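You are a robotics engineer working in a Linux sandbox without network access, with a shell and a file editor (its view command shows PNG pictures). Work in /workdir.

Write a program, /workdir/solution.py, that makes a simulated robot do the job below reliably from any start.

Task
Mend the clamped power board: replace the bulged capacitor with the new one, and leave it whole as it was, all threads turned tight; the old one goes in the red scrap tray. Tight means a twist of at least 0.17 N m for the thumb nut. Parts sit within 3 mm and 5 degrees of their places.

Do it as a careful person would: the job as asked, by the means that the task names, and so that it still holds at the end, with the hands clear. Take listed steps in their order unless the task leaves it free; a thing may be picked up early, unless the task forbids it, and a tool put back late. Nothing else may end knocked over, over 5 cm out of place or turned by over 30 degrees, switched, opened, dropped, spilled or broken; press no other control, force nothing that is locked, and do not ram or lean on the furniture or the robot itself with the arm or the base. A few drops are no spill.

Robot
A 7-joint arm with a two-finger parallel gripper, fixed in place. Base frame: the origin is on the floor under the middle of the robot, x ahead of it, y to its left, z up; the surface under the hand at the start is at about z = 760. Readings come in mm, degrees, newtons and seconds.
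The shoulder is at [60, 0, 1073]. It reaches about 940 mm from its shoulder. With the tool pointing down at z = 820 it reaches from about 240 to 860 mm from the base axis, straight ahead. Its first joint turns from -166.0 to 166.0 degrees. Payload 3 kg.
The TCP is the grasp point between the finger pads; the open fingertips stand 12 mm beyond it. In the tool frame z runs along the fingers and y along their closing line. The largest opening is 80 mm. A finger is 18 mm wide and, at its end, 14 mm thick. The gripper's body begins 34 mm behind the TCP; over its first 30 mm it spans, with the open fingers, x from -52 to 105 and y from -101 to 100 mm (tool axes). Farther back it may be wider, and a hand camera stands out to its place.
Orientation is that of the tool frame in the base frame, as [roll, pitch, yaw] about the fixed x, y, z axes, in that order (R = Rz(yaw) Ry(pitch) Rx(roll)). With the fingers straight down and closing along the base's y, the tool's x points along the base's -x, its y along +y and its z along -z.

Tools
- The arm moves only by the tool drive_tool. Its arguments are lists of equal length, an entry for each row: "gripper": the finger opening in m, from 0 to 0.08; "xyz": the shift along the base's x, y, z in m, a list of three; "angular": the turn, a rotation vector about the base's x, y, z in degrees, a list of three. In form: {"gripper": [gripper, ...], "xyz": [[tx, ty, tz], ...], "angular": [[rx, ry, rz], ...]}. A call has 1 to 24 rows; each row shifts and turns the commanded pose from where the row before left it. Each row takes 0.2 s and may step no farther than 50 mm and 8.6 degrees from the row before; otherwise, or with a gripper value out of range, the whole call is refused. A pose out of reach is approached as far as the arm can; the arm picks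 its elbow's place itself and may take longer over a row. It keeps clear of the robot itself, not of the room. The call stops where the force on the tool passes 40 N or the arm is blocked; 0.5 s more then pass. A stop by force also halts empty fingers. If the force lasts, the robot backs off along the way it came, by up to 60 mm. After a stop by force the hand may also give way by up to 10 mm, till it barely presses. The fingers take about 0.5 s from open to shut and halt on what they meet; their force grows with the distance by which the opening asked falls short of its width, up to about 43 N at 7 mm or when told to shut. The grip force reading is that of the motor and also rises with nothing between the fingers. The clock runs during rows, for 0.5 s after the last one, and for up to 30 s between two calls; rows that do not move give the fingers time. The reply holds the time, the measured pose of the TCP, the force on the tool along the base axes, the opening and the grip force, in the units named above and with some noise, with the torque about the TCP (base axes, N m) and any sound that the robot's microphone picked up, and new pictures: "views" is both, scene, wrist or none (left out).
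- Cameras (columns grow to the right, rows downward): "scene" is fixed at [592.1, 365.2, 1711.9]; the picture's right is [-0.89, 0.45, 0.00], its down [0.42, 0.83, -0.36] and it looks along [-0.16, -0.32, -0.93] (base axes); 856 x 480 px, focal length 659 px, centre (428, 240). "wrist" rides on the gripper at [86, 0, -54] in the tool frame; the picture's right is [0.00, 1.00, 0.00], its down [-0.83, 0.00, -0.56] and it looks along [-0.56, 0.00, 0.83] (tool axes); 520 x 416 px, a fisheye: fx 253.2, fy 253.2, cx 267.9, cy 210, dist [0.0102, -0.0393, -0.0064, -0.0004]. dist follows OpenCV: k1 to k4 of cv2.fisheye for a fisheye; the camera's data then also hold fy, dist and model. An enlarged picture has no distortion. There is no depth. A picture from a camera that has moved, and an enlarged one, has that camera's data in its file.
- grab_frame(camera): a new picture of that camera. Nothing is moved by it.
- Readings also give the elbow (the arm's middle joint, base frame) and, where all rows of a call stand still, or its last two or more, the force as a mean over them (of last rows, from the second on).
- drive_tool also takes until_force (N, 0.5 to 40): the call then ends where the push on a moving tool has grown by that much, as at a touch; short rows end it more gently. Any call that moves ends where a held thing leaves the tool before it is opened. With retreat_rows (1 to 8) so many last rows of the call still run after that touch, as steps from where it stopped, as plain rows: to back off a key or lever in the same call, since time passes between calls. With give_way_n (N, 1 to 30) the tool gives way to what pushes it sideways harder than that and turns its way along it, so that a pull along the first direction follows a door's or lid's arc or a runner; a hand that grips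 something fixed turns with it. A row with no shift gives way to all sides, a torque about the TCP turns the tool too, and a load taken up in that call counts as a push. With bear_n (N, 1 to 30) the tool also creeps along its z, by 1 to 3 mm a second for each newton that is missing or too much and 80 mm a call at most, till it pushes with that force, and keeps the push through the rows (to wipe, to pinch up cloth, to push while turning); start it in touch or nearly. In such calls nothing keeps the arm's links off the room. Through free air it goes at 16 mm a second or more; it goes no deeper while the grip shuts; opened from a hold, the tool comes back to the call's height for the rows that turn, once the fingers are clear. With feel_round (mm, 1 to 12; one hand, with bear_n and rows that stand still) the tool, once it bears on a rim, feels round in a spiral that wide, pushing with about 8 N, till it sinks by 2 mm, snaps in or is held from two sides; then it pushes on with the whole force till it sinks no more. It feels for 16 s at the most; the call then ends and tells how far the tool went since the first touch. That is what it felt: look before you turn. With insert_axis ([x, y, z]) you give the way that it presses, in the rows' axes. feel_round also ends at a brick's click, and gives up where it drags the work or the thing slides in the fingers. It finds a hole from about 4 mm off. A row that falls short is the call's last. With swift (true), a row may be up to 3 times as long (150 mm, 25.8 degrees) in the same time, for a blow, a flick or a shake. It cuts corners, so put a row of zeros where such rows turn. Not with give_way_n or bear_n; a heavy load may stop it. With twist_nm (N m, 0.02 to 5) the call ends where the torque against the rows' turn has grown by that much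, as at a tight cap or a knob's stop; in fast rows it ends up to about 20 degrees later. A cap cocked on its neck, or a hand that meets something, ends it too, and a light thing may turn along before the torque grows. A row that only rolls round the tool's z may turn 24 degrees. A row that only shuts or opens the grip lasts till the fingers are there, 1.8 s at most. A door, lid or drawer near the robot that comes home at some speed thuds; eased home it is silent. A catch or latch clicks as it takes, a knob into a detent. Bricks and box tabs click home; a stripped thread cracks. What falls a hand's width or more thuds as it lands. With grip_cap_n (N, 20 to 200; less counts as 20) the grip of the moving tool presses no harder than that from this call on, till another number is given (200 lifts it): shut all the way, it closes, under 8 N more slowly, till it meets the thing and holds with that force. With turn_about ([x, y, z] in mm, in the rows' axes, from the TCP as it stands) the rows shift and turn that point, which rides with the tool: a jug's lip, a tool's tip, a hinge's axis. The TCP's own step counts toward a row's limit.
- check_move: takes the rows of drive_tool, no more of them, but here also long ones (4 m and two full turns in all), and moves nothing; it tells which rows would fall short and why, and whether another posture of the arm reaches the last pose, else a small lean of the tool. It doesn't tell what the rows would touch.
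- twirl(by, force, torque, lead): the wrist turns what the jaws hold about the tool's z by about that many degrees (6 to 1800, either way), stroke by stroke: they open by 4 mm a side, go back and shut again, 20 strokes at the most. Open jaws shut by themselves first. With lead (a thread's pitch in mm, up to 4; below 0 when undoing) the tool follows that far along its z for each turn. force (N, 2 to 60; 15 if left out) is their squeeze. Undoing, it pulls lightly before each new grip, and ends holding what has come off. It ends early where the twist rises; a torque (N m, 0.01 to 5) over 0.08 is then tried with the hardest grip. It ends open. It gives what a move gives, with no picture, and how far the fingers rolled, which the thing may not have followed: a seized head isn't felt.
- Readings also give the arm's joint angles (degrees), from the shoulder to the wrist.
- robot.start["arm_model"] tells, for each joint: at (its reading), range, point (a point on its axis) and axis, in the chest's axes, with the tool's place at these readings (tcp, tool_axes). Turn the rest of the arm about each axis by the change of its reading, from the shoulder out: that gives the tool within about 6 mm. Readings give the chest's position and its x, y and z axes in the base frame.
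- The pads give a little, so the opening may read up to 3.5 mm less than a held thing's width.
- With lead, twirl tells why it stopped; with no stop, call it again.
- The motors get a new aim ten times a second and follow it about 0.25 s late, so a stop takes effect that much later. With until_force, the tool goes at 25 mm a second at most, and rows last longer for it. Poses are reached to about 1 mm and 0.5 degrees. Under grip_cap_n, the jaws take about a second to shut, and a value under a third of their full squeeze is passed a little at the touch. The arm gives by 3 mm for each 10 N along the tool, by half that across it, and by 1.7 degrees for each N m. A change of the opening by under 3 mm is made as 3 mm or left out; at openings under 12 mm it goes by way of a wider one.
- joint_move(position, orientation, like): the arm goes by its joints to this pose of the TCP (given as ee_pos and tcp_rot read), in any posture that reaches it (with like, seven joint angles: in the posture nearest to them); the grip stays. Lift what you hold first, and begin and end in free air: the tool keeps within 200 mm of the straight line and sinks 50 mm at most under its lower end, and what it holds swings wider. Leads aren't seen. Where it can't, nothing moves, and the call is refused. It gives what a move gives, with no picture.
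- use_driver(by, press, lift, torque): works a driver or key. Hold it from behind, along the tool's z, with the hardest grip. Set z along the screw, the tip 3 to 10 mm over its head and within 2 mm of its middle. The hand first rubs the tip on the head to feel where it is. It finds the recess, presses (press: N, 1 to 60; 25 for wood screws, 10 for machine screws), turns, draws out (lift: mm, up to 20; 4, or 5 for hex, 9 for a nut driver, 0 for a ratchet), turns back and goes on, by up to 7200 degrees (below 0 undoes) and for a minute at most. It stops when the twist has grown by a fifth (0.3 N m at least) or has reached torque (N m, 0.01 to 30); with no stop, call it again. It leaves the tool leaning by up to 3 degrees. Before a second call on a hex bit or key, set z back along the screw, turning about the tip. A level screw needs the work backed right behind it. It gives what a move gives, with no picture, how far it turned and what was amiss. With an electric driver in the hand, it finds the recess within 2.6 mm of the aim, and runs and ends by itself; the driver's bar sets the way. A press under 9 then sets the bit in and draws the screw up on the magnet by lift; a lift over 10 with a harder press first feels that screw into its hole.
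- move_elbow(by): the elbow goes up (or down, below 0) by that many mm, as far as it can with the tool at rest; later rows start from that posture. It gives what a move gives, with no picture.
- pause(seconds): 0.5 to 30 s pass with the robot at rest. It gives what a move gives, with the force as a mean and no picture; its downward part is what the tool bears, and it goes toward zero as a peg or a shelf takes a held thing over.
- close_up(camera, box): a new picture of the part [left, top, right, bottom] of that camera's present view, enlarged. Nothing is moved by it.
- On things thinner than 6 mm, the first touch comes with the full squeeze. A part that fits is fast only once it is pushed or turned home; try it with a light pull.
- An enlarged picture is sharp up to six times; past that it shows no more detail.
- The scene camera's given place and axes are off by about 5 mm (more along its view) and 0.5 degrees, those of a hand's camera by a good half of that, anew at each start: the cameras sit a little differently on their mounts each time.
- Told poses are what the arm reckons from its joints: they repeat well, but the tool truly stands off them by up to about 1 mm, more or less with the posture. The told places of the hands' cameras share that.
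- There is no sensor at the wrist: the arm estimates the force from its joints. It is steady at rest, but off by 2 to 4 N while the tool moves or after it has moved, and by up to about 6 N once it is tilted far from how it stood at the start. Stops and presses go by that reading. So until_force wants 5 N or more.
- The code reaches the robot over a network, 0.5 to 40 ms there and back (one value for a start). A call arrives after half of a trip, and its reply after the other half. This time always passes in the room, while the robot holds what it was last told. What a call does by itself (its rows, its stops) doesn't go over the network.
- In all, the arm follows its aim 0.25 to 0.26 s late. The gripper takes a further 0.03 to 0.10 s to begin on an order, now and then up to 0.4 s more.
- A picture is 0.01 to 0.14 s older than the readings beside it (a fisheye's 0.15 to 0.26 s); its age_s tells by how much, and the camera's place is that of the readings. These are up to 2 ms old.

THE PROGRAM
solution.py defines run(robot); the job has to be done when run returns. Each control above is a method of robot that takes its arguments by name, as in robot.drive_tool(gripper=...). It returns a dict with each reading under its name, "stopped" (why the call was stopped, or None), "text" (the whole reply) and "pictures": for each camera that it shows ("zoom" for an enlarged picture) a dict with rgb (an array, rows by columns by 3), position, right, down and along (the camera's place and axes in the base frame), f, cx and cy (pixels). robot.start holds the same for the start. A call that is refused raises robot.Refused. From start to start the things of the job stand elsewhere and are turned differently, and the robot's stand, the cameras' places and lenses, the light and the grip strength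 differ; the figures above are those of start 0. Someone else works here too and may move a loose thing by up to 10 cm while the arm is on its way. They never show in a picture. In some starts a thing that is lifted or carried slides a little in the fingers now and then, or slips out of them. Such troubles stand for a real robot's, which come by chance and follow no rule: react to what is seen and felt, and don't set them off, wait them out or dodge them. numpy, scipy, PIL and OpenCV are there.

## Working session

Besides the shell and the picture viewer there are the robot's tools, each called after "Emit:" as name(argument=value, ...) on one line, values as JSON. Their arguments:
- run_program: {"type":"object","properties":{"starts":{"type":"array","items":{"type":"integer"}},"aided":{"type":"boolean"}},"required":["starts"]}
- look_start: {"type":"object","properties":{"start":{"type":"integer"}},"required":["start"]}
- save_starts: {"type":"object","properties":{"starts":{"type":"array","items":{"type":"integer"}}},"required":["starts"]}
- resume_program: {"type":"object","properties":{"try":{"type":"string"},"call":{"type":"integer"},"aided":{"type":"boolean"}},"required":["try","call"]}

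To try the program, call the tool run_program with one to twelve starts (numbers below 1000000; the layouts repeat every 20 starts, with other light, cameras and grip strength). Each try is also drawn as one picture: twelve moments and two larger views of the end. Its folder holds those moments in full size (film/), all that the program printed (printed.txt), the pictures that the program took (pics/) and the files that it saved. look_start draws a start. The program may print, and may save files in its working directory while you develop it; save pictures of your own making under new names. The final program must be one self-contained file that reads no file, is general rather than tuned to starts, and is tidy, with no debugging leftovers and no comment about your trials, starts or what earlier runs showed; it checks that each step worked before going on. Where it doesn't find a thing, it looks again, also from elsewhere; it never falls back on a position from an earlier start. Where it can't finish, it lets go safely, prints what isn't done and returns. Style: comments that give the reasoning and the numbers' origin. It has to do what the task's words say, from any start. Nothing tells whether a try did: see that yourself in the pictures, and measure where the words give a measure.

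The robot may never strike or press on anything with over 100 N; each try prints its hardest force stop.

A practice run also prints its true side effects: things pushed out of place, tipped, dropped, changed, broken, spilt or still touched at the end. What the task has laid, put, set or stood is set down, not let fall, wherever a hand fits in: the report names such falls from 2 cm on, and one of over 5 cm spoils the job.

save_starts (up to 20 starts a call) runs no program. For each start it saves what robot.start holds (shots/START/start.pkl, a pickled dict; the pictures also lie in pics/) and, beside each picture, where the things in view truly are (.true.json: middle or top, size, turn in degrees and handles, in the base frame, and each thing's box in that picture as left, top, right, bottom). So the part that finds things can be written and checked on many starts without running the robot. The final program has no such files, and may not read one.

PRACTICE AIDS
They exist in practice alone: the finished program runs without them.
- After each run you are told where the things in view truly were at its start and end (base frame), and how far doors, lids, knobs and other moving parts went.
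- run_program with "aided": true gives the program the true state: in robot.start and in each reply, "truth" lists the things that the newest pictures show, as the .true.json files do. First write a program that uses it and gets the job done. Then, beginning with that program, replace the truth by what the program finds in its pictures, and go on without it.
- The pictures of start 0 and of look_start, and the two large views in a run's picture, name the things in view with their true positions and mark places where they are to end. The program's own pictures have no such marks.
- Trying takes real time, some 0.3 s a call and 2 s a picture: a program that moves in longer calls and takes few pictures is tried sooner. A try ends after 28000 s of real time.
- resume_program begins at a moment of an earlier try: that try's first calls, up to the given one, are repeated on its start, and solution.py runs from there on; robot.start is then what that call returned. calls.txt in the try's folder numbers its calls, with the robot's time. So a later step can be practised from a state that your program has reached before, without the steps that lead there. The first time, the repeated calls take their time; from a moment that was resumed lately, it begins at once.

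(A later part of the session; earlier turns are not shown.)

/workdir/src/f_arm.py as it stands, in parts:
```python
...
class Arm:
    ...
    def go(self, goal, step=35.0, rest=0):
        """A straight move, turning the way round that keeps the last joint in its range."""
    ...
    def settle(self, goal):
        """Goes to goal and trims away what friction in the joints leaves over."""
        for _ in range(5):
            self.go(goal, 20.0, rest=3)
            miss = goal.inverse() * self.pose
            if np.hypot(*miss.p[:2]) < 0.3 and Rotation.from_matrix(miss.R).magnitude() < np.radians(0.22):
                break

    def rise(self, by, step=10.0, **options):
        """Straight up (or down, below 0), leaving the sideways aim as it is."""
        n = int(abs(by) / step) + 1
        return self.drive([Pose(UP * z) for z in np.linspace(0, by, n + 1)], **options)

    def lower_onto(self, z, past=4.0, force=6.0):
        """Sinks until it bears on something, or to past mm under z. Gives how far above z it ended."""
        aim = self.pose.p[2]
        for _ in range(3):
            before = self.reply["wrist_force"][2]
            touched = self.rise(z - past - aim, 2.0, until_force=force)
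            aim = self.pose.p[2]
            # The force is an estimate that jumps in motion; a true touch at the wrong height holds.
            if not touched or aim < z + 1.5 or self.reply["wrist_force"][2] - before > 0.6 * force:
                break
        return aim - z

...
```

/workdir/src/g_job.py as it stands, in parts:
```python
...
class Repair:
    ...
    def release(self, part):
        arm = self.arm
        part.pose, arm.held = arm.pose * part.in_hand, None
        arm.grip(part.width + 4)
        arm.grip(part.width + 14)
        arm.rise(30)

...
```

```bash
cd /workdir && cat src/g_job.py; cat dev/harness.py dev/mk.sh dev/lg.sh dev/v.py; ls runs dev src
```

```text
# ---------------------------------------------------------------- room for the hand

def box(pose, xs, ys, top):
    """An obstacle that stands on the table: its frame, and its low and high corners in that."""
    return upright([*pose.p[:2], TABLE], pose.yaw), np.array([xs[0], ys[0], -50]), np.array([xs[1], ys[1], top])


def hand_points(opening):
    """The outer faces of the fingers, and the underside of the gripper's body, in the tool frame."""
    side = opening / 2
    tips = grid((-9, 0, 9), (-side - 14, -side, side, side + 14), (12, 0))
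    knuckles = grid((-9, 0, 9), (-side - 30, -side - 15, side + 15, side + 30), (-22,))
    return np.vstack([tips, knuckles, grid(np.linspace(-52, 105, 21), np.linspace(-101, 101, 27), (-34,))])


def clearance(points, boxes):
    """The least distance from the points to the boxes; below 0 where one is inside."""
    least = np.inf
    for frame, low, high in boxes:
        local = frame.inverse()(points)
        least = min(least, np.maximum(low - local, local - high).max(axis=1).min())
    return least


# ---------------------------------------------------------------- the job

class Part:
    """A loose part. grip is how far under its top the TCP takes it; home is where it belongs."""

    def __init__(self, name, shape, width, height, grip, pose=None):
        self.name, self.shape, self.width, self.height, self.grip = name, shape, width, height, grip
        self.pose = self.home = pose
        self.spot = self.in_hand = None


class Repair:
    TRAVEL = TABLE + 140.0      # the TCP's height at which all that hangs from it clears the nuts
    HIGH = TABLE + 300.0        # the fingertips then clear the tallest furniture, a 250 mm cabinet

    def __init__(self, robot):
        self.robot, self.arm = robot, Arm(robot)
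        self.board = self.tray = self.holder = self.socket = None
        # The fingertips stand 12 mm beyond the TCP and stay 1 to 2 mm over what the part lies on.
        self.nuts = [Part("thumb nut", nut_shape, NUT_WIDTH, NUT_HEIGHT, 0.5) for _ in range(2)]
        self.bar = Part("bar", bar_shape, BAR_WIDTH, BAR_HEIGHT, -5.3)
        # Gripped deeper, the gripper's body would come down on the studs.
        self.old = Part("bulged capacitor", None, CAP_WIDTH, CAP_HEIGHT + PIN_LENGTH, 10.0)
        self.new = Part("new capacitor", held_cap_shape, CAP_WIDTH, CAP_HEIGHT + PIN_LENGTH, 10.0)

    def steps(self):
        first, second = self.nuts
        return [("find the board", self.survey),
                ("take off the first nut", lambda: self.remove_nut(first)),
                ("take off the second nut", lambda: self.remove_nut(second)),
                ("lift off the bar", self.remove_bar),
                ("put the bulged capacitor in the tray", self.scrap_old),
                ("fit the new capacitor", self.fit_new),
                ("put the bar back", self.fit_bar),
                ("tighten the first nut", lambda: self.fit_nut(first)),
                ("tighten the second nut", lambda: self.fit_nut(second))]

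    def hand(self, point, heading):
        """The tool at point, with its heading counted from the board's x."""
        return hand_at(point, self.board.yaw + heading)

    def on_board(self, x, y, z):
        return self.board * Pose((x, y, z))

    def travel(self, goal):
        """Up, across and down."""
        arm = self.arm
        z = max(self.TRAVEL, goal.p[2])
        if arm.pose.p[2] < z - 5:
            arm.rise(z - arm.pose.p[2], 25.0)
        arm.go(Pose([*goal.p[:2], z], goal.R))
        if goal.p[2] < z:
            arm.go(goal, 25.0)

    def obstacles(self, but=None):
        board = self.board
        boxes = [box(board, (-128, 128), (-51, 121), PCB_TOP + 4), box(board, (-103, 103), (55, 112), 72),
                 box(board, (-65, 65), (-13, 13), CAP_TOP), box(board, (-300, 80), (165, 330), 250)]
        boxes += [box(board, (x - 5, x + 5), (-5, 5), STUD_TOP) for x in (-STUD_X, STUD_X)]
        boxes += [box(self.holder, (-36, 36), (-36, 36), HOLDER_TOP)]
        if but is not self.old:
            boxes += [box(self.tray, *np.outer(self.tray_sides, (-0.5, 0.5)), TRAY_RIM)]
        for part in (*self.nuts, self.bar, self.new):
            for pose in (part.pose, part.spot):
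                if part is not but and pose is not None:
                    x, y = (BAR_LENGTH if part is self.bar else part.width) / 2, part.width / 2
                    boxes += [box(pose, (-x, x), (-y, y), pose.p[2] - TABLE)]
        return boxes

    def room(self, tool, part):
        """How much room the open hand has at this pose."""
        if not self.arm.can_head(tool):
            return -np.inf
        return clearance(tool(hand_points(part.width + 14)), self.obstacles(but=part))

    def roomiest(self, point, headings, part, enough=10.0):
        """The hand at point with the first of these headings that leaves enough room, else the most."""
        tool = max((self.hand(point, h) for h in headings), key=lambda t: min(enough, self.room(t, part)))
        if self.room(tool, part) < 1:
            raise Trouble(f"there is no room for the hand at the {part.name}")
        return tool

    # ------------------------------------------------------------ finding things

    def survey(self):
        arm = self.arm
        self.board = self.locate_board()
        view = self.overview()
        score, self.board = find_board(view, self.board.p, 40, 2, self.board.yaw + np.arange(-10, 10.1))
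        if score < 0.75:
            raise Trouble("the board doesn't show from close by")
        self.calibrate()
        view = self.overview()
        self.locate_tray(view)
        self.locate_holder(view)
        self.find_bulged()
        self.choose_spots(view)

    def locate_board(self):
        """The board's rough frame. If the arm hides it, the arm swings aside and both cameras look again."""
        arm, pictures = self.arm, self.robot.start["pictures"]
        views = [View(pictures["scene"]), View(pictures["wrist"])]
        if arm.pose.p[2] < self.HIGH:
            arm.rise(self.HIGH - arm.pose.p[2], 30.0)
        for swing in (-50, 50, 0, None):
            for view in views:
                score, board = find_board(view, (400, 0), 600, 5, np.arange(0, 360, 4))
                if score > 0.75:
                    arm.go(hand_at([*board((0, -30, 0))[:2], self.HIGH], board.yaw - 90))
                    return board
            if swing is not None:
                arm.go(hand_at(polar(450, swing, self.HIGH + 50), swing + 180))
                views = [arm.look(), View(self.robot.grab_frame(camera="scene")["pictures"]["scene"])]
        raise Trouble("the board isn't to be seen")

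    def overview(self, x=0.0):
        """From here the hand's camera takes in the board and 400 mm of table to each side."""
        self.travel(self.hand(self.board((x, -15, 220)), -90))
        return self.arm.look()

    def measure(self, shape, guess, slack, reach, radius=22.0, under=6.0):
        """Fits shape to a close-up round guess, from which it may be up to reach mm away."""
        view = self.arm.look_at(guess((0, 0, -under)), radius + reach / 2)
        return Fit([view], shape, best_shift(view, shape, guess, reach)[0], slack)

    def calibrate(self):
        """Seen from several sides, a nut only stays in its place if the camera's mount is right.
        This gives the mount's error, and the two studs as the arm reckons them."""
        arm, sightings = self.arm, []
        tops = [self.board((x, 0, NUT_TOP)) for x in (STUD_X, -STUD_X)]

        def sight(i, reach):
            fit = self.measure(nut_shape, upright(tops[i]), (5, 5, 5, 0, 0, 0), reach)
            if fit.share > 0.55:
                told = fit.outlines[0].view.told
                sightings.append((i, told, told.inverse()(fit.pose.p)))
                tops[i] = fit.pose.p
            return fit.share > 0.55

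        # Far off to the sides of the picture, the nuts show how the camera is rolled.
        self.travel(self.hand(self.board((0, 0, 150)), -90))
        for i in (0, 1):
            sight(i, 16)
        for i, headings in ((1, (-90, -170, -10)), (0, (-10, -90, -170))):
            seen = 0
            for heading in headings:
                tool = self.hand([*tops[i][:2], TABLE + NUT_TOP + 32], heading)
                if arm.can_head(tool):
                    arm.go(tool)
                    seen += sight(i, 12)
            if seen < 2:
                raise Trouble("a thumb nut doesn't show where it should be")

        def misfits(x):
            # The mount is good to about 3 mm and 0.3 degrees. Turns about the vertical can't tell
            # height, so the nuts' own height stands in. x[12] takes up an error of scale.
            terms = [x[:3] / 2.5, x[3:6] / 0.3, [(x[8] - TABLE - NUT_TOP) / 0.7, (x[11] - x[8]) / 0.3, x[12] / 0.005]]
            for i, told, seen_at in sightings:
                miss = told.nudged(x[:6]).inverse()(x[6 + 3 * i:9 + 3 * i]) - seen_at * (1 + x[12])
                depth = miss @ unit(seen_at)
                terms += [(miss - depth * unit(seen_at)) / 0.12, [depth / 0.4]]
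            return np.concatenate(terms)

        x = least_squares(misfits, np.r_[np.zeros(6), tops[0], tops[1], 0], loss="soft_l1", f_scale=2, x_scale="jac").x
        studs = x[6:12].reshape(2, 3)
        if abs(np.linalg.norm(studs[0] - studs[1]) - 2 * STUD_X) > 2:
            raise Trouble("the nuts aren't as far apart as the bar's holes")
        arm.mount_error = x[:6]
        self.board = upright(studs.mean(axis=0) - UP * NUT_TOP, bearing(studs[0] - studs[1]))
        for nut, stud in zip(self.nuts, studs):
            nut.pose = nut.home = upright(stud, self.board.yaw)
        self.bar.pose = self.bar.home = self.on_board(0, 0, BAR_TOP)

    def views_around(self, first):
        """first, then fresh views from both sides of the board."""
        yield first
        for x in (-150, 150):
            yield self.overview(x)

    def locate_tray(self, first):
        for view in self.views_around(first):
            found = find_tray(view, self.board.p)
            if found and 90 < min(found[1]) and max(found[1]) < 175:
                self.tray, self.tray_sides = found
                return
        raise Trouble("the red tray isn't to be seen")

    def locate_holder(self, first):
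        for view in self.views_around(first):
            found = find_holder(view, self.board.p, self.tray)
            if found:
                self.holder = found[0]
                self.new.pose = upright([*self.holder.p[:2], TABLE + CAP_TOP_IN_HOLDER], self.board.yaw)
                return
        raise Trouble("the new capacitor's holder isn't to be seen")

    def find_bulged(self):
        """The sound capacitors are blue; the bulged one has leaked and is brown all over."""
        self.travel(self.hand(self.board((0, 0, 125)), -90))
        view = self.arm.look_at(self.board((0, 0, 48)), 75)
        front = np.array([polar(12.4, a, z) for a in range(-140, -39, 5) for z in range(38, 60, 2)])
        blue = [np.percentile(blueness(view.colours(self.board(front + (x, 0, 0)))[0]), 85) for x in SOCKETS_X]
        brownest, next_one = np.argsort(blue)[:2]
        if blue[next_one] - blue[brownest] < 0.12:
            raise Trouble("no capacitor stands out as bulged")
        self.old.pose = self.new.home = self.on_board(SOCKETS_X[brownest], 0, CAP_TOP)

    def choose_spots(self, view):
        """Places on the bare table in front of the board where the bar and the nuts can wait."""
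        for part, headings in ((self.bar, (180, 0)), (self.nuts[0], (-90,)), (self.nuts[1], (-90,))):
            half = BAR_LENGTH / 2 if part is self.bar else 25
            footprint = grid(np.linspace(-half, half, int(half / 3)), np.linspace(-24, 24, 7))
            choices = []
            for x, y, _ in grid(np.arange(-260, 341, 10), (-92, -100, -108)):
                spot = self.on_board(x, y, part.height)
                if not is_bare(view, spot(footprint - UP * part.height)):
                    continue
                if clearance(spot(footprint), self.obstacles(but=part)) < 5:
                    continue
                for heading in headings:
                    tool = self.hand(spot.p - UP * part.grip, heading)
                    room = min(12.0, self.room(tool, part))
                    if room > 4 and self.arm.can_head(self.hand(part.pose.p, heading)):
                        choices.append((np.linalg.norm(spot.p - part.pose.p) - 30 * room, spot, heading))
            if not choices:
                raise Trouble(f"there is no free place for the {part.name}")
            _, part.spot, part.heading = min(choices, key=lambda choice: choice[0])

    # ------------------------------------------------------------ handling parts

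    def grasp(self, part, tool):
        """Comes down from above, shuts the fingers on the part, and checks its width."""
        arm = self.arm
        arm.opening = part.width + 14
        arm.settle(tool.shifted(UP * (18 + part.grip)))
        if arm.lower_onto(tool.p[2], past=0.0, force=8.0) > 3:
            arm.rise(25)
            raise Trouble(f"the fingers landed on something at the {part.name}")
        self.shut_on(part)

    def shut_on(self, part):
        arm = self.arm
        arm.grip(0.0)
        if not -4 < arm.reply["width"] - part.width < 2:
            arm.grip(part.width + 14)
            arm.rise(30)
            raise Trouble(f"the fingers missed the {part.name}")
        arm.held, part.in_hand = part, arm.pose.inverse() * part.pose
        # Shutting centres it between the pads.
        part.in_hand.p[1] = 0.0

    def release(self, part):
        arm = self.arm
        part.pose, arm.held = arm.pose * part.in_hand, None
        arm.grip(part.width + 4)
        arm.grip(part.width + 14)
        arm.rise(30)

    def in_hand_fit(self, part, guess, views):
        return Fit(views, part.shape, guess, (3, 3, 3, 3, 3, 3), (24, 18, 12, 8, 5, 3, 3, 2))

    def check_hold(self, part):
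        """Measures how the part sits in the fingers now; it may have slid since it was taken."""
        arm = self.arm
        arm.steady()
        guess = arm.pose * part.in_hand
        if part is self.bar:
            ends = sorted((guess((x, 0, 0)) for x in (-STUD_X, STUD_X)), key=lambda p: arm.pose.inverse()(p)[0])
            views = [arm.look()]
            guess = Fit(views, part.shape, guess, (3, 1, 3, 0.5, 2, 0.5), (10, 7, 5, 3, 2)).pose
            views += [arm.look_at(ends[1], 12), arm.look_at(ends[0], 20)]
            fit = Fit(views, part.shape, guess, (1, 1, 1, 0.5, 1, 0.5), (14, 10, 7, 5, 3, 3))
        else:
            views = [arm.look_at(guess((0, 0, -part.height / 2.5)), part.height / 2 + 12)]
            fit = self.in_hand_fit(part, guess, views)
        part.in_hand = arm.pose.inverse() * fit.pose

    def tool_for(self, part, pose):
        """Where the tool has to be for the held part to have this pose."""
        return pose * part.in_hand.inverse()

    def set_down(self, part):
        """Sets the held part on its spot on the table."""
        arm = self.arm
        tool = self.hand(part.spot.p - UP * part.grip, part.heading)
        self.travel(tool.shifted(UP * 15))
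        if arm.lower_onto(tool.p[2]) > 12:
            raise Trouble(f"the {part.name} landed on something")
        self.release(part)
        part.pose = upright([*part.pose.p[:2], TABLE + part.height], part.pose.yaw)

    # ------------------------------------------------------------ taking the board apart

    def nut_rise(self, nut):
        """How far the nut on its stud stands above its tight place."""
        guess = nut.pose
        fit = self.measure(nut_shape, guess, (2, 2, 4, 0, 0, 0), 6)
        if fit.share < 0.4 or np.linalg.norm((fit.pose.p - nut.home.p)[:2]) > 4:
            raise Trouble("the nut isn't on its stud")
        nut.pose = nut.home.shifted(UP * (fit.pose.p[2] - nut.home.p[2]))
        return nut.pose.p[2] - nut.home.p[2]

    def recentre(self, nut):
        """The tool drifts and leans a little in the strokes; this puts it back on the stud's axis."""
        self.arm.settle(hand_at(nut.pose.p - UP * nut.grip, self.arm.pose.yaw))

    def remove_nut(self, nut):
        arm = self.arm
        arm.opening = NUT_WIDTH + 14
        self.travel(self.hand(nut.pose.p + UP * 20, -90))
        for _ in range(8):
            self.recentre(nut)
            # The thread is M6 with a pitch of 1 mm, and holds the nut for about six turns.
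            why, rolled = arm.twirl(by=-900, force=25, torque=0.6, lead=-1.0)
            if arm.opening == 0:
                break
            nut.pose = nut.pose.shifted(UP * rolled / 360)
            self.nut_rise(nut)
        else:
            raise Trouble("the nut doesn't come off")
        nut.pose = upright(arm.pose.p + UP * nut.grip, self.board.yaw)
        self.shut_on(nut)
        arm.rise(15, 4.0)
        self.set_down(nut)

    def remove_bar(self):
        arm, bar = self.arm, self.bar
        arm.opening = BAR_WIDTH + 14
        tool = self.bar_grip(bar.heading)
        self.travel(tool.shifted(UP * 25))
        self.grasp(bar, tool)
        self.check_hold(bar)
        arm.rise(25, 4.0)
        self.set_down(bar)

    def bar_grip(self, heading):
        """Across the bar's middle, 3 mm toward the camera so that the near hole stays in view."""
        bar = self.bar
        tool = hand_at(bar.pose.p - UP * bar.grip, bar.pose.yaw + heading)
        return tool * Pose((3, 0, 0))

    def scrap_old(self):
        arm, old = self.arm, self.old
        arm.opening = CAP_WIDTH + 14
        tool = self.hand(old.pose.p - UP * old.grip, 0)
        self.travel(tool.shifted(UP * 40))
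        self.grasp(old, tool)
        arm.rise(20, 2.0)
        self.travel(self.hand([*self.tray.p[:2], self.TRAVEL + 40], -90))
        self.locate_tray(arm.look())
        point = np.array([*self.tray.p[:2], TABLE + TRAY_FLOOR + old.height - old.grip])
        self.travel(self.roomiest(point, (-90, -135, 180, -45), old).shifted(UP * 20))
        arm.lower_onto(point[2], past=8.0)
        self.release(old)

    # ------------------------------------------------------------ putting it together

    def locate_new(self):
        """Measures the new capacitor in its holder, with the camera facing its stripe."""
        arm, new = self.arm, self.new
        self.travel(self.hand([*self.holder.p[:2], self.TRAVEL + 20], -90))
        self.locate_holder(arm.look())
        self.travel(self.hand([*new.pose.p[:2], TABLE + 105], -90))
        top = self.measure(cap_top_shape, new.pose, (3, 3, 2, 0, 0, 0), 20, under=12)
        view = arm.look_at(top.pose((0, 0, -12)), 22)
        fits = [Fit([view], cap_shape, upright(top.pose.p, self.board.yaw + yaw), (2, 2, 1, 0, 0, 5))
                for yaw in range(-45, 46, 5)]
        fit = max(fits, key=lambda f: f.shares.get("stripe", 0) + f.share)
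        if fit.share < 0.6:
            raise Trouble("the new capacitor isn't to be seen")
        new.pose = fit.pose

    def fit_new(self):
        arm, new = self.arm, self.new
        arm.opening = CAP_WIDTH + 14
        self.locate_new()
        turn = wrap(new.pose.yaw - self.board.yaw)
        headings = [turn + h for h in (0, 15, -15, 30, -30, 45, -45, -60, -75, -90)]
        tool = self.roomiest(new.pose.p - UP * new.grip, headings, new)
        self.travel(tool.shifted(UP * 45))
        new.pose = self.measure(cap_shape, new.pose, (2, 2, 0.3, 0, 0, 1), 4, under=12).pose
        self.grasp(new, hand_at(new.pose.p - UP * new.grip, tool.yaw))
        arm.rise(25, 5.0)
        self.check_hold(new)
        self.travel(self.tool_for(new, new.home).shifted(UP * 55))
        socket = self.measure(socket_shape, new.home.shifted(-UP * CAP_HEIGHT), (2, 2, 0.5, 0, 0, 0), 4, 18, 0)
        if socket.share < 0.4:
            raise Trouble("the socket isn't free")
        seat = upright([*socket.pose.p[:2], new.home.p[2]], self.board.yaw)
        for offset in ((0, 0), (0, 0), (0.8, 0), (-0.8, 0), (0, 0.8), (0, -0.8)):
            arm.go(self.tool_for(new, seat).shifted(UP * 12), 15.0)
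            self.check_hold(new)
            tool = self.tool_for(new, seat * Pose((*offset, 0)))
            arm.settle(tool.shifted(UP * 9))
            arm.heard = ""
            arm.rise(-22, 1.5, until_force=20)
            if "snap" in arm.heard or arm.pose.p[2] < tool.p[2] + 1.5:
                break
            arm.rise(15, 4.0)
        else:
            raise Trouble("the new capacitor doesn't go into its socket")
        arm.rise(5, 2.0)
        self.release(new)
        new.pose = seat
        fit = self.measure(cap_shape, seat, (2, 2, 3, 0, 0, 2), 4, under=12)

    def fit_bar(self):
        arm, bar = self.arm, self.bar
        arm.opening = BAR_WIDTH + 14
        self.travel(self.bar_grip(bar.heading).shifted(UP * 90))
        view = arm.look()
        bar.pose = Fit([view], bar_shape, best_shift(view, bar_shape, bar.pose, 15)[0], (5, 5, 0, 0, 0, 3), (6, 4, 3, 2, 2)).pose
        self.grasp(bar, self.bar_grip(bar.heading))
        arm.rise(20, 5.0)
        clear = STUD_TOP + BAR_HEIGHT - BAR_TOP
        self.travel(self.tool_for(bar, bar.home).shifted(UP * (clear + 12)))
        for offset in ((0, 0), (0, 0), (0.8, 0), (-0.8, 0), (0, 0.8), (0, -0.8)):
            self.check_hold(bar)
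            tool = self.tool_for(bar, bar.home * Pose((*offset, 0)))
            arm.settle(tool.shifted(UP * (clear + 3)))
            if arm.lower_onto(tool.p[2], past=3.0, force=5.0) < 2:
                break
            arm.go(tool.shifted(UP * (clear + 15)), 5.0)
        else:
            raise Trouble("the bar doesn't go onto its studs")
        self.check_hold(bar)
        self.release(bar)
        bar.pose = bar.home

    def fit_nut(self, nut):
        arm = self.arm
        arm.opening = NUT_WIDTH + 14
        self.travel(self.hand(nut.pose.p + UP * 45, -90))
        fit = self.measure(nut_shape, nut.pose, (5, 5, 1, 0, 0, 0), 15)
        if fit.share < 0.55:
            raise Trouble("the nut isn't where it was left")
        nut.pose = fit.pose
        self.grasp(nut, self.hand(nut.pose.p - UP * nut.grip, -90))
        arm.rise(20, 5.0)
        clear = STUD_TOP + NUT_HEIGHT - NUT_TOP
        self.travel(self.hand(nut.home.p + UP * (clear + 10), -90))
        for offset in ((0, 0), (0, 0), (0.8, 0), (-0.8, 0), (0, 0.8), (0, -0.8)):
            self.check_hold(nut)
            tool = self.hand(nut.home((*offset, 0)), -90) * Pose(-nut.in_hand.p)
            arm.settle(tool.shifted(UP * (clear + 3)))
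            if arm.lower_onto(tool.p[2] + 6, past=3.0, force=5.0) < 1.8:
                break
            arm.rise(12, 4.0)
        else:
            raise Trouble("the nut doesn't go onto its stud")
        nut.pose = nut.home.shifted(UP * 6)
        for _ in range(8):
            why, rolled = arm.twirl(by=900, force=25, torque=0.28, lead=1.0)
            nut.pose = nut.pose.shifted(-UP * rolled / 360)
            rise = self.nut_rise(nut)
            if "torque asked" in why and rolled < 30 and rise < 1:
                break
            self.recentre(nut)
        else:
            raise Trouble("the nut doesn't get tight")
        arm.grip(NUT_WIDTH + 20)
        arm.rise(30)


def run(robot):
    repair = Repair(robot)
    steps = repair.steps()
    for number, (name, step) in enumerate(steps):
        try:
            step()
        except (Trouble, robot.Refused) as trouble:
            print(f"Stopped: {trouble}. Not done: " + "; ".join(name for name, _ in steps[number:]) + ".")
            return
    repair.arm.rise(120, 30.0)
    print("The board is mended.")


# ======== DEV HARNESS ========
import pickle as _pk, traceback as _tb, sys as _sys, os as _os
np.set_printoptions(suppress=True, precision=2, linewidth=220)
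_log = open('log.txt', 'w'); _st = dict(n=0, fit=0, job=None, pic=0, truth={})
def L(*a): print(*a, file=_log, flush=True)
def _who(): return '<'.join(f.name for f in _tb.extract_stack()[::-1] if f.name not in ('_who','call','drive','__init__','run','_run0','<lambda>','<module>','<listcomp>','fitinit','<genexpr>')).split('<_run_code')[0][:40]
def _rel(P):
    j = _st['job']
    return j.board.inverse() * P if j and j.board else P
def _ps(P, flip=False):
    P = _rel(P); r = Rotation.from_matrix(turned('z', -P.yaw) @ P.R @ (np.diag([1., -1, -1]) if flip else np.eye(3))).as_rotvec(degrees=True)
    return '(%.1f %.1f %.1f|%.1f r%.1f p%.1f)' % (*P.p, P.yaw, r[0], r[1])
def _tr(t):
    c = t.get('centre') or t.get('top'); P = _rel(upright(c, t.get('yaw', 0)))
    return '%s(%.0f %.0f %.0f|%.0f t%s)' % (t['name'][:14], *P.p, P.yaw, t.get('tilt'))
class _Spy:
    def __init__(s, r): s.r = r; s.start = r.start; s.Refused = r.Refused
    def __getattr__(s, name):
        f = getattr(s.r, name)
        def call(**k):
            _st['n'] += 1; r = f(**k); n = _st['n']
            if name in ('grab_frame', 'close_up'):
                pic = list(r['pictures'].values())[0]; pic['n'] = n; a = _st['job'].arm
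                ok, enc = cv2.imencode('.png', pic['rgb'][:, :, ::-1])
                _pk.dump(dict(pic={**pic, 'rgb': enc}, p=a.pose.p, R=a.pose.R, err=a.mount_error, who=_who(), board=(_st['job'].board.p, _st['job'].board.R) if _st['job'].board else None), open('v%03d.pkl' % n, 'wb'))
                L(n, name, _who())
            elif 'ee_pos' in r:
                ex = {x: r[x] for x in r if x in ('heard', 'fingers rolled', 'strokes')}
                L(n, 't%.0f' % r['time'], _who(), _ps(Pose(r['ee_pos'], turned('xyz', r['tcp_rot'])), True), 'F', r['wrist_force'], 'w', r['width'], r['gripper_force'], 'q7', r['joint angles'][-1], ex or '', (r['stopped'] or '')[:110])
            for t in r.get('truth', []):
                if any(w in t['name'] for w in ('nut', 'bar', 'capac', 'tray')):
                    key = (t['name'], tuple(t.get('centre', ())), t.get('yaw'), t.get('tilt'))
                    if key not in _st['truth']: _st['truth'][key] = 1; L('      TRUTH', _tr(t))
            return r
        return call
_fit0 = Fit.__init__
def fitinit(s, views, shape, guess, *a, **k):
    _fit0(s, views, shape, guess, *a, **k)
    who = _who(); key = (who, tuple(v.data.get('n') for v in views))
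    if _st.get('key') == key and s.share <= _st.get('share', 0): return
    _st['key'], _st['share'] = key, s.share
    h = _st['job'].arm.pose * Pose(R=np.diag([1., -1, -1])); q = h.inverse() * s.pose
    L('      FIT', shape.__name__, key[1], _ps(s.pose), 'd', s.pose.p - guess.p, 'hand', q.p, Rotation.from_matrix(q.R).as_euler('zyx', degrees=True), '%.2f' % s.share, {str(k): round(float(v), 2) for k, v in sorted(s.shares.items())})
    for o in s.outlines:
        im = np.ascontiguousarray(o.view.data['rgb'][:, :, ::-1])
        for p in Outline(o.view, shape, s.pose).pixels: cv2.circle(im, (int((p[0] - .5) * 16), int((p[1] - .5) * 16)), 14, (0, 255, 0), -1, cv2.LINE_AA, 4)
        cv2.imwrite('f%03d.jpg' % o.view.data.get('n', 0), im)
Fit.__init__ = fitinit
_rep0 = Repair.__init__
def _repinit(s, r): _st['job'] = s; _rep0(s, r)
Repair.__init__ = _repinit
_tr0 = Trouble.__init__
def _trinit(s, *a): L('!!! TROUBLE', type(s).__name__, *a); Exception.__init__(s, *a)
Trouble.__init__ = _trinit
_run0 = run
def run(robot):
    try: _run0(_Spy(robot))
    finally:
        j = _st['job']; L('mount', j.arm.mount_error, 'board', j.board and (j.board.p, j.board.yaw), 'spots', [p.spot and _ps(p.spot) for p in (j.bar, *j.nuts)])
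#!/bin/bash
# mk.sh [clean]
cd /workdir
if [ "$1" = clean ]; then cat src/*.py > solution.py; else cat src/*.py dev/harness.py $1 > solution.py; fi
python -m py_compile solution.py && wc -l solution.py
#!/bin/bash
# lg.sh rundir pattern count [nth]
f=$(ls -d /workdir/runs/$1* | head -1)/log.txt
n=$(grep -n -- "$2" $f | sed -n "${4:-1}p" | cut -d: -f1)
sed -n "$n,+$3p" $f | grep -v ' close_up \| grab_frame \| steady<' | sed 's/<_run_[a-z_<]*//; s/<_r[a-z_]* / /; s/stopped in row/row/; s/the force on the tool changed by as much as was asked.*/touch/' | cut -c1-${W:-200}
import pickle, json, glob, os, sys
for f in sorted(glob.glob('/workdir/src/[a-e]_*.py')): exec(compile(open(f).read(),f,'exec'))
np.set_printoptions(suppress=True,precision=2,linewidth=170)
def LV(n,err=np.zeros(6)):
    d=pickle.load(open(n+'.pkl','rb')); v=View(d['pic'],err); v.tool=Pose(d['p'],d['R']); return v
def draw(view,shape,pose,scale=1,im=None,col=(0,255,0)):
    if im is None: im=cv2.resize(np.ascontiguousarray(view.data['rgb'][:,:,::-1]),None,fx=scale,fy=scale,interpolation=cv2.INTER_CUBIC)
    o=Outline(view,shape,pose)
    for p in o.pixels: cv2.circle(im,(int((p[0]*scale-0.5)*16),int((p[1]*scale-0.5)*16)),16,col,-1,cv2.LINE_AA,4)
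    return im
def sheet(ims,cols,w,out='/workdir/dev/t.png'):
    ims=[cv2.resize(i,(w,int(i.shape[0]*w/i.shape[1])),interpolation=cv2.INTER_AREA) for i in ims]
    h=max(i.shape[0] for i in ims); ims=[cv2.copyMakeBorder(i,0,h-i.shape[0],0,0,0) for i in ims]
    while len(ims)%cols: ims.append(np.zeros_like(ims[0]))
    cv2.imwrite(out,np.vstack([np.hstack(ims[j:j+cols]) for j in range(0,len(ims),cols)]))
dev:
cal013.pkl
e1.py
e10.py
e11.py
e2.py
e3.py
e4.py
e5.py
e6.py
e7.py
e8.py
e9.py
harness.py
lg.sh
lib0.py
m0.png
m1.png
m2.png
m3.png
meas.py
mk.sh
mont.py
ortho.py
t.png
t1.py
t2.py
t3.py
t4.py
t5.py
t6.py
t7.py
tab.py
tile.py
v.py

runs:
002_start0
003_start0
004_start0
005_start0
006_start0
007_start0
008_start0
009_start0
010_start0
011_start0
012_start0
013_start21
013_start22
013_start23
013_start24
013_start25
013_start27
013_start29
013_start30
013_start33
013_start34
013_start37
013_start38
015_start21
015_start30
016_start1

src:
a_head.py
b_vision.py
c_shapes.py
d_find.py
f_arm.py
g_job.py
```

```bash
cd /workdir && W=170 dev/lg.sh 016 'fit_new' 75; cat runs/016_start1/printed.txt | head; ls runs/016_start1 | head -30
```

```text
142 t544 rise<travel<locate_new<fit_new (-225.1 22.1 161.1|-90.0 r-0.2 p-0.3) F [0.3, 0.1, -1.0] w 39.0 0.0 q7 -1.7  
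      TRUTH bulged capacit(-247 20 16|-91 t90)
143 t547 go<travel<locate_new<fit_new (249.9 72.9 159.1|-90.3 r-0.2 p0.0) F [-0.6, 0.2, 1.1] w 39.0 0.0 q7 -25.4  
146 t549 go<travel<locate_new<fit_new (256.0 73.8 140.1|-89.8 r0.0 p0.0) F [-0.6, -1.1, -0.2] w 39.0 0.1 q7 -25.3  
147 t550 go<travel<locate_new<fit_new (255.7 73.1 104.8|-89.9 r0.0 p-0.0) F [0.8, 1.1, 0.9] w 39.0 0.0 q7 -23.8  
      FIT cap_top_shape (149,) (255.8 74.7 46.2|0.0 r0.0 p0.0) d [-0.29  0.3   0.11] hand [ -1.59   0.11 -58.79] [89.87  0.   -0.  ] 1.00 {'disc': 1.0, 'rim': 1.0}
      FIT cap_shape (150,) (255.8 74.5 46.4|-46.8 r0.0 p0.0) d [ 0.04 -0.17  0.21] hand [ -1.42   0.15 -58.59] [43.1  0.  -0. ] 0.81 {'disc': 0.88, 'rim': 0.97, 'side': 0
      FIT cap_shape (150,) (255.8 74.7 46.1|16.2 r0.0 p0.0) d [ 0.03  0.03 -0.15] hand [ -1.62   0.15 -58.94] [106.04   0.    -0.  ] 0.91 {'disc': 0.91, 'rim': 0.95, 'sid
151 t552 rise<travel<fit_new (256.0 72.9 140.4|-89.9 r0.0 p0.1) F [0.4, -1.2, -0.2] w 39.0 0.1 q7 -25.4  
152 t556 go<travel<fit_new (255.9 74.1 140.9|16.0 r0.1 p-0.2) F [0.7, 0.1, 0.3] w 39.0 0.1 q7 -121.8  
153 t557 go<travel<fit_new (255.0 75.4 80.9|16.1 r0.0 p-0.0) F [0.0, 0.4, 0.0] w 39.0 0.1 q7 -119.6  
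      FIT cap_shape (155,) (256.0 75.0 46.0|16.2 r0.0 p0.0) d [-0.03 -0.08 -0.02] hand [  0.84  -0.25 -34.96] [ 0.04  0.   -0.  ] 0.92 {'disc': 0.86, 'rim': 1.0, 'side': 
156 t559 go<settle<grasp<fit_new (256.0 75.0 63.8|16.1 r0.0 p-0.0) F [-0.1, -1.4, 0.2] w 39.0 0.1 q7 -119.0  
157 t563 rise<lower_onto<grasp<fit_new (256.8 75.3 35.8|16.1 r0.0 p-0.0) F [-1.2, 0.5, -1.4] w 39.0 0.0 q7 -118.2  
158 t564 grip<shut_on<grasp<fit_new (256.8 75.2 35.8|16.1 r0.0 p-0.0) F [-1.3, 0.5, -1.3] w 24.0 44.4 q7 -118.2  
      TRUTH new capacitor(257 75 26|16 t0)
      TRUTH capacitor hold(257 75 8|16 t0)
159 t566 rise<fit_new (255.8 75.2 61.4|16.1 r0.0 p-0.0) F [-0.9, 0.6, -0.9] w 24.0 43.6 q7 -119.1  
      TRUTH new capacitor(256 75 51|16 t0)
      FIT held_cap_shape (161,) (255.4 75.4 71.6|16.1 r0.2 p0.3) d [0.18 0.57 0.11] hand [-0.52  0.5  10.35] [0.01 0.29 0.21] 0.94 {'disc': 1.0, 'foot': 1.0, 'rim': 0.9, 
162 t568 rise<travel<fit_new (256.6 74.4 140.1|16.0 r0.0 p-0.0) F [-1.7, -1.1, 0.5] w 24.0 44.2 q7 -122.5  
      TRUTH new capacitor(257 74 130|16 t0)
163 t570 go<travel<fit_new (0.8 0.1 139.6|0.3 r-0.3 p-0.2) F [0.5, -0.6, -0.1] w 24.0 43.7 q7 -96.1  
      TRUTH new capacitor(1 -0 129|0 t0)
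164 t571 go<travel<fit_new (0.2 0.1 110.6|-0.2 r0.1 p-0.2) F [-2.1, 0.8, 1.4] w 24.0 44.1 q7 -91.7  
      TRUTH new capacitor(-0 -0 100|-1 t0)
      FIT socket_shape (166,) (-0.6 0.1 29.9|0.0 r0.0 p0.0) d [-0.2   0.05 -0.12] hand [ -1.49   0.04 -81.02] [ 0.17  0.2  -0.1 ] 0.45 {'holes': 1.0, 'ring': 0.25}
167 t573 go<fit_new (-0.9 -0.3 67.8|-0.2 r-0.2 p-0.6) F [-0.9, -1.1, -0.1] w 24.0 43.8 q7 -81.3  
      TRUTH new capacitor(-1 -0 57|-1 t1)
      TRUTH new capacitor(-1 -1 57|-1 t1)
      FIT held_cap_shape (169,) (-1.7 -0.2 78.1|-0.1 r-0.2 p-0.1) d [-0.37 -0.21 -0.08] hand [-0.89  0.3  10.28] [0.06 0.35 0.05] 0.96 {'disc': 1.0, 'foot': 0.96, 'rim': 
170 t576 go<settle<fit_new (0.7 0.1 64.0|0.3 r-0.1 p-0.1) F [0.1, 0.2, -0.9] w 24.0 44.0 q7 -81.7  
      TRUTH new capacitor(-0 -0 54|0 t0)
171 t577 go<settle<fit_new (0.6 -0.0 64.9|-0.3 r-0.3 p-0.6) F [-1.4, 0.4, -0.9] w 24.0 44.1 q7 -80.9  
      TRUTH new capacitor(-0 -0 55|-1 t1)
172 t578 go<settle<fit_new (0.7 -0.0 64.8|-0.2 r-0.1 p-0.1) F [-0.2, -0.6, -0.9] w 24.0 43.8 q7 -81.4  
      TRUTH new capacitor(-0 -0 55|-1 t0)
173 t580 go<settle<fit_new (-0.1 -0.5 64.9|-0.3 r0.3 p-0.3) F [-1.2, 0.5, 0.2] w 24.0 43.6 q7 -81.0  
      TRUTH new capacitor(-0 -0 54|-1 t0)
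174 t581 go<settle<fit_new (-0.1 -0.3 64.9|0.3 r-0.3 p-0.6) F [-0.9, 0.0, 0.4] w 24.0 44.6 q7 -81.2  
      TRUTH new capacitor(-0 -0 54|0 t1)
175 t583 rise<fit_new (0.8 -0.1 55.9|0.3 r-0.3 p-0.5) F [-0.9, 0.0, -1.1] w 24.0 43.4 q7 -79.6 {'heard': 'snap'} row 10: touch
      TRUTH new capacitor(1 -0 46|0 t1)
176 t584 rise<fit_new (0.6 -0.0 61.3|0.2 r-0.4 p-0.7) F [1.9, -2.1, -0.2] w 24.0 44.1 q7 -80.3 {'heard': 'pop'} 
      TRUTH new capacitor(1 -0 51|0 t1)
177 t586 grip<release<fit_new (0.4 0.2 61.0|0.2 r-0.2 p-0.5) F [-1.1, -0.8, 0.0] w 29.1 0.0 q7 -80.5  
      TRUTH new capacitor(1 1 52|0 t3)
178 t586 grip<release<fit_new (0.4 0.2 61.0|0.2 r-0.2 p-0.5) F [-1.2, -0.8, 0.0] w 39.0 0.0 q7 -80.5  
179 t588 rise<release<fit_new (-0.0 0.2 90.7|0.3 r-0.2 p-0.5) F [-0.7, -0.2, -1.2] w 39.0 0.0 q7 -87.0  
      FIT cap_shape (181,) (-5.7 0.7 67.0|-0.0 r0.0 p0.0) d [ 0.62 -0.07  1.05] hand [ -5.81   0.53 -23.4 ] [-0.25  0.5   0.2 ] 0.23 {'disc': 0.05, 'rim': 0.33, 'side': 0
182 t590 rise<travel<fit_bar (-0.2 -0.2 140.0|0.3 r-0.2 p-0.5) F [-0.2, 0.4, 0.6] w 27.2 0.1 q7 -98.6  
183 t592 go<travel<fit_bar (169.9 -91.5 140.4|-0.4 r0.1 p0.3) F [-0.9, 1.1, -0.4] w 27.2 0.0 q7 -116.1  
184 t593 go<travel<fit_bar (169.8 -91.8 103.3|-0.5 r-0.1 p-0.3) F [0.3, -0.5, -0.1] w 27.2 0.1 q7 -109.9  
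      FIT bar_shape (186,) (166.5 -91.3 8.1|-0.3 r0.0 p0.0) d [-0.24 -0.18  0.  ] hand [ -4.25   0.95 -95.37] [0.2 0.4 0.1] 1.00 {'end': 1.0, 'hole': 1.0, 'side': 1.0}
187 t596 go<settle<grasp<fit_bar (169.3 -91.5 26.0|-0.5 r-0.1 p0.3) F [-0.5, 1.2, -0.7] w 27.2 0.0 q7 -98.0  
188 t597 go<settle<grasp<fit_bar (169.2 -91.4 26.1|0.0 r-0.2 p-0.2) F [-0.4, -0.5, -0.7] w 27.2 0.1 q7 -97.7  
189 t598 go<settle<grasp<fit_bar (169.6 -91.0 26.2|-0.3 r0.4 p-0.1) F [-0.5, -0.1, -0.2] w 27.2 0.1 q7 -97.7  
190 t600 go<settle<grasp<fit_bar (169.3 -91.8 26.2|-0.3 r-0.1 p0.1) F [-0.4, -0.3, 0.5] w 27.2 0.0 q7 -98.0  
191 t601 go<settle<grasp<fit_bar (169.5 -90.8 26.1|-0.3 r-0.1 p0.1) F [0.0, 0.0, 0.7] w 27.2 0.1 q7 -97.9  
The board is mended.
calls.txt
f007.jpg
f008.jpg
f011.jpg
f014.jpg
f017.jpg
f020.jpg
f023.jpg
f026.jpg
f041.jpg
f049.jpg
f076.jpg
f084.jpg
f110.jpg
f111.jpg
f112.jpg
f149.jpg
f150.jpg
f155.jpg
f161.jpg
f166.jpg
f169.jpg
f181.jpg
f186.jpg
f199.jpg
f200.jpg
f201.jpg
f212.jpg
f213.jpg
f214.jpg
```

View /workdir/start0/pics/000_scene.png

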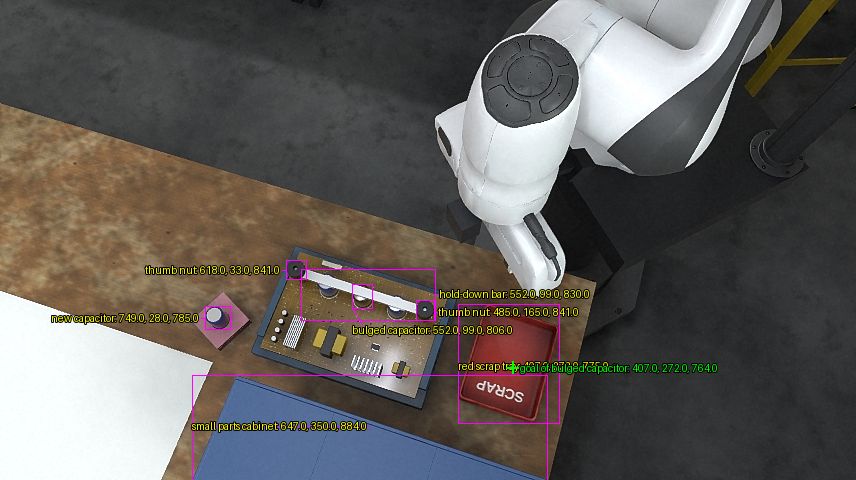

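```bash
cd /workdir && python - <<'E'
import re
p='src/g_job.py'; s=open(p).read()
s=s.replace("        arm.rise(5, 2.0)\n        self.release(new)","        self.release(new)")
open(p,'w').write(s)
p='src/f_arm.py'; s=open(p).read()
s=s.replace("for _ in range(5):\n            self.go(goal, 20.0, rest=3)","for _ in range(3):\n            self.go(goal, 20.0, rest=3)").replace("< 0.3 and Rotation.from_matrix(miss.R).magnitude() < np.radians(0.22)","< 0.4 and Rotation.from_matrix(miss.R).magnitude() < np.radians(0.4)")
open(p,'w').write(s)
E
dev/mk.sh
```

```text
1108 solution.py
```

Emit:
run_program(starts=[2,3,4,5,6,7], aided=true)

```text
start 2: the program ran to its end; ended at 529 s after 149 calls; force stops 0; side effects: rc new is still touched; picture: runs/017_start2/film.png
truly, at the start (base frame, mm): hold-down bar middle [587.0, 205.0, 830.0], turned -45.0 degrees; new capacitor middle [781.0, 34.0, 785.0], turned -30.0 degrees; thumb nut middle [520.0, 272.0, 841.0], turned -45.0 degrees; thumb nut middle [653.0, 139.0, 841.0], turned -45.0 degrees; bulged capacitor middle [587.0, 205.0, 806.0], turned -45.0 degrees; scrap top [442.0, 378.0, 764.0], turned -45.0 degrees; capacitor holder middle [781.0, 34.0, 768.0], turned -30.0 degrees; red scrap tray middle [442.0, 378.0, 775.0], turned -45.0 degrees
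truly, at the end (base frame, mm): hold-down bar middle [395.0, 248.0, 764.0], turned -45.0 degrees; new capacitor middle [587.0, 206.0, 860.0], turned -45.0 degrees; thumb nut middle [516.0, 149.0, 767.0], turned 124.0 degrees; thumb nut middle [587.0, 76.0, 767.0], turned 134.0 degrees; bulged capacitor middle [429.0, 399.0, 776.0], turned -135.0 degrees; scrap top [442.0, 378.0, 764.0], turned -45.0 degrees; red scrap tray middle [442.0, 378.0, 775.0], turned -45.0 degrees; small parts cabinet middle [682.0, 456.0, 884.0], turned 135.0 degrees; capacitor holder middle [782.0, 34.0, 768.0], turned -30.0 degrees
Stopped: the socket isn't free. Not done: fit the new capacitor; put the bar back; tighten the first nut; tighten the second nut.

start 3: the program ran to its end; ended at 528 s after 150 calls; force stops 0; side effects: none; picture: runs/017_start3/film.png
truly, at the start (base frame, mm): hold-down bar middle [481.0, 311.0, 830.0], turned -45.0 degrees; new capacitor middle [668.0, 221.0, 785.0], turned -57.0 degrees; thumb nut middle [414.0, 378.0, 841.0], turned -45.0 degrees; thumb nut middle [547.0, 245.0, 841.0], turned -45.0 degrees; bulged capacitor middle [481.0, 311.0, 806.0], turned -45.0 degrees; scrap top [336.0, 484.0, 764.0], turned -45.0 degrees; capacitor holder middle [668.0, 221.0, 768.0], turned -57.0 degrees; small drawer marked FEET middle [581.0, 567.0, 967.0], slid to 0.0 (shut 0.0, open 110.0); red scrap tray middle [336.0, 484.0, 775.0], turned -45.0 degrees; small parts cabinet middle [576.0, 562.0, 884.0], turned 135.0 degrees; small drawer marked SALVAGE middle [502.0, 646.0, 967.0], slid to 0.0 (shut 0.0, open 110.0)
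truly, at the end (base frame, mm): hold-down bar middle [534.0, 129.0, 764.0], turned -45.0 degrees; new capacitor middle [473.0, 288.0, 803.0], turned -15.0 degrees; thumb nut middle [352.0, 309.0, 767.0], turned 133.0 degrees; thumb nut middle [422.0, 238.0, 767.0], turned 133.0 degrees; bulged capacitor middle [322.0, 502.0, 776.0], turned -135.0 degrees; scrap top [336.0, 484.0, 764.0], turned -45.0 degrees; capacitor holder middle [666.0, 219.0, 768.0], turned -57.0 degrees; red scrap tray middle [336.0, 484.0, 775.0], turned -45.0 degrees; small parts cabinet middle [576.0, 562.0, 884.0], turned 135.0 degrees; small drawer marked FEET middle [581.0, 567.0, 967.0], slid to 0.0 (shut 0.0, open 110.0); small drawer marked SALVAGE middle [502.0, 646.0, 967.0], slid to 0.0 (shut 0.0, open 110.0)
truly, parts that move: small drawer marked FEET slides from 0 (shut) to 110 (open) mm: 0 at the start, 0 to 0 on the way, 0 at the end; small drawer marked SALVAGE slides from 0 (shut) to 110 (open) mm: 0 at the start, 0 to 0 on the way, 0 at the end
Stopped: the new capacitor slipped out of the fingers. Not done: fit the new capacitor; put the bar back; tighten the first nut; tighten the second nut.

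start 4: the program ran to its end; ended at 476 s after 93 calls; force stops 0; side effects: rc bar is still touched; picture: runs/017_start4/film.png
truly, at the start (base frame, mm): hold-down bar middle [410.0, -170.0, 830.0], turned -90.0 degrees; new capacitor middle [428.0, -414.0, 785.0], turned -68.0 degrees; thumb nut middle [410.0, -76.0, 841.0], turned -90.0 degrees; thumb nut middle [410.0, -264.0, 841.0], turned -90.0 degrees; bulged capacitor middle [410.0, -170.0, 806.0], turned -90.0 degrees; scrap top [430.0, 55.0, 764.0], turned -90.0 degrees; capacitor holder middle [428.0, -414.0, 768.0], turned -68.0 degrees
truly, at the end (base frame, mm): hold-down bar middle [317.0, -27.0, 891.0], turned -90.0 degrees; new capacitor middle [428.0, -414.0, 785.0], turned -68.0 degrees; thumb nut middle [317.0, -160.0, 767.0], turned -90.0 degrees; thumb nut middle [316.0, -260.0, 767.0], turned -93.0 degrees; bulged capacitor middle [410.0, -170.0, 806.0], turned -90.0 degrees; scrap top [430.0, 55.0, 764.0], turned -90.0 degrees; red scrap tray middle [430.0, 55.0, 775.0], turned -90.0 degrees; small parts cabinet middle [655.0, -60.0, 884.0], turned 90.0 degrees; capacitor holder middle [428.0, -414.0, 768.0], turned -68.0 degrees
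Stopped: a pose was out of reach. Not done: lift off the bar; put the bulged capacitor in the tray; fit the new capacitor; put the bar back; tighten the first nut; tighten the second nut.

start 5: the program ran to its end; ended at 524 s after 142 calls; force stops 0; side effects: none; picture: runs/017_start5/film.png
truly, at the start (base frame, mm): hold-down bar middle [481.0, 240.0, 830.0], turned -45.0 degrees; new capacitor middle [631.0, 102.0, 785.0], turned -50.0 degrees; thumb nut middle [414.0, 307.0, 841.0], turned -45.0 degrees; thumb nut middle [547.0, 174.0, 841.0], turned -45.0 degrees; bulged capacitor middle [481.0, 240.0, 806.0], turned -45.0 degrees; scrap top [336.0, 414.0, 764.0], turned -45.0 degrees
truly, at the end (base frame, mm): hold-down bar middle [287.0, 281.0, 764.0], turned -45.0 degrees; new capacitor middle [817.0, 171.0, 794.0], turned -34.0 degrees; thumb nut middle [408.0, 181.0, 767.0], turned 129.0 degrees; thumb nut middle [479.0, 111.0, 767.0], turned 133.0 degrees; bulged capacitor middle [323.0, 432.0, 776.0], turned -135.0 degrees; scrap top [336.0, 414.0, 764.0], turned -45.0 degrees; capacitor holder middle [629.0, 101.0, 768.0], turned -50.0 degrees; small parts cabinet middle [576.0, 491.0, 884.0], turned 135.0 degrees; red scrap tray middle [336.0, 414.0, 775.0], turned -45.0 degrees
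Stopped: the new capacitor slipped out of the fingers. Not done: fit the new capacitor; put the bar back; tighten the first nut; tighten the second nut.

start 6: the program ran to its end; ended at 45 s after 37 calls; force stops 0; side effects: none; picture: runs/017_start6/film.png
truly, at the start (base frame, mm): hold-down bar middle [410.0, 240.0, 830.0], turned -45.0 degrees; new capacitor middle [559.0, 41.0, 785.0], turned -41.0 degrees; thumb nut middle [344.0, 307.0, 841.0], turned -45.0 degrees; thumb nut middle [477.0, 174.0, 841.0], turned -45.0 degrees; bulged capacitor middle [410.0, 240.0, 806.0], turned -45.0 degrees; scrap top [265.0, 414.0, 764.0], turned -45.0 degrees; capacitor holder middle [559.0, 41.0, 768.0], turned -41.0 degrees
truly, at the end (base frame, mm): hold-down bar middle [410.0, 240.0, 830.0], turned -45.0 degrees; new capacitor middle [559.0, 41.0, 785.0], turned -41.0 degrees; thumb nut middle [344.0, 307.0, 841.0], turned -45.0 degrees; thumb nut middle [477.0, 174.0, 841.0], turned -45.0 degrees; bulged capacitor middle [410.0, 240.0, 806.0], turned -45.0 degrees; scrap top [265.0, 414.0, 764.0], turned -45.0 degrees; capacitor holder middle [559.0, 41.0, 768.0], turned -41.0 degrees; small parts cabinet middle [506.0, 491.0, 884.0], turned 135.0 degrees; red scrap tray middle [265.0, 414.0, 775.0], turned -45.0 degrees
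Stopped: the new capacitor's holder isn't to be seen. Not done: find the board; take off the first nut; take off the second nut; lift off the bar; put the bulged capacitor in the tray; fit the new capacitor; put the bar back; tighten the first nut; tighten the second nut.

start 7: the program ran to its end; ended at 524 s after 149 calls; force stops 0; side effects: rc new is still touched; picture: runs/017_start7/film.png
truly, at the start (base frame, mm): hold-down bar middle [516.0, 276.0, 830.0], turned -45.0 degrees; new capacitor middle [686.0, 142.0, 785.0], turned -38.0 degrees; thumb nut middle [450.0, 342.0, 841.0], turned -45.0 degrees; thumb nut middle [583.0, 209.0, 841.0], turned -45.0 degrees; bulged capacitor middle [516.0, 276.0, 806.0], turned -45.0 degrees; scrap top [371.0, 449.0, 764.0], turned -45.0 degrees; capacitor holder middle [686.0, 142.0, 768.0], turned -38.0 degrees
truly, at the end (base frame, mm): hold-down bar middle [322.0, 317.0, 764.0], turned -45.0 degrees; new capacitor middle [517.0, 276.0, 861.0], turned -46.0 degrees; thumb nut middle [445.0, 218.0, 767.0], turned 133.0 degrees; thumb nut middle [515.0, 147.0, 767.0], turned 134.0 degrees; bulged capacitor middle [353.0, 472.0, 776.0], turned -135.0 degrees; scrap top [371.0, 449.0, 764.0], turned -45.0 degrees; capacitor holder middle [686.0, 142.0, 768.0], turned -38.0 degrees; red scrap tray middle [371.0, 449.0, 775.0], turned -45.0 degrees; small parts cabinet middle [612.0, 527.0, 884.0], turned 135.0 degrees
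Stopped: the socket isn't free. Not done: fit the new capacitor; put the bar back; tighten the first nut; tighten the second nut.
```

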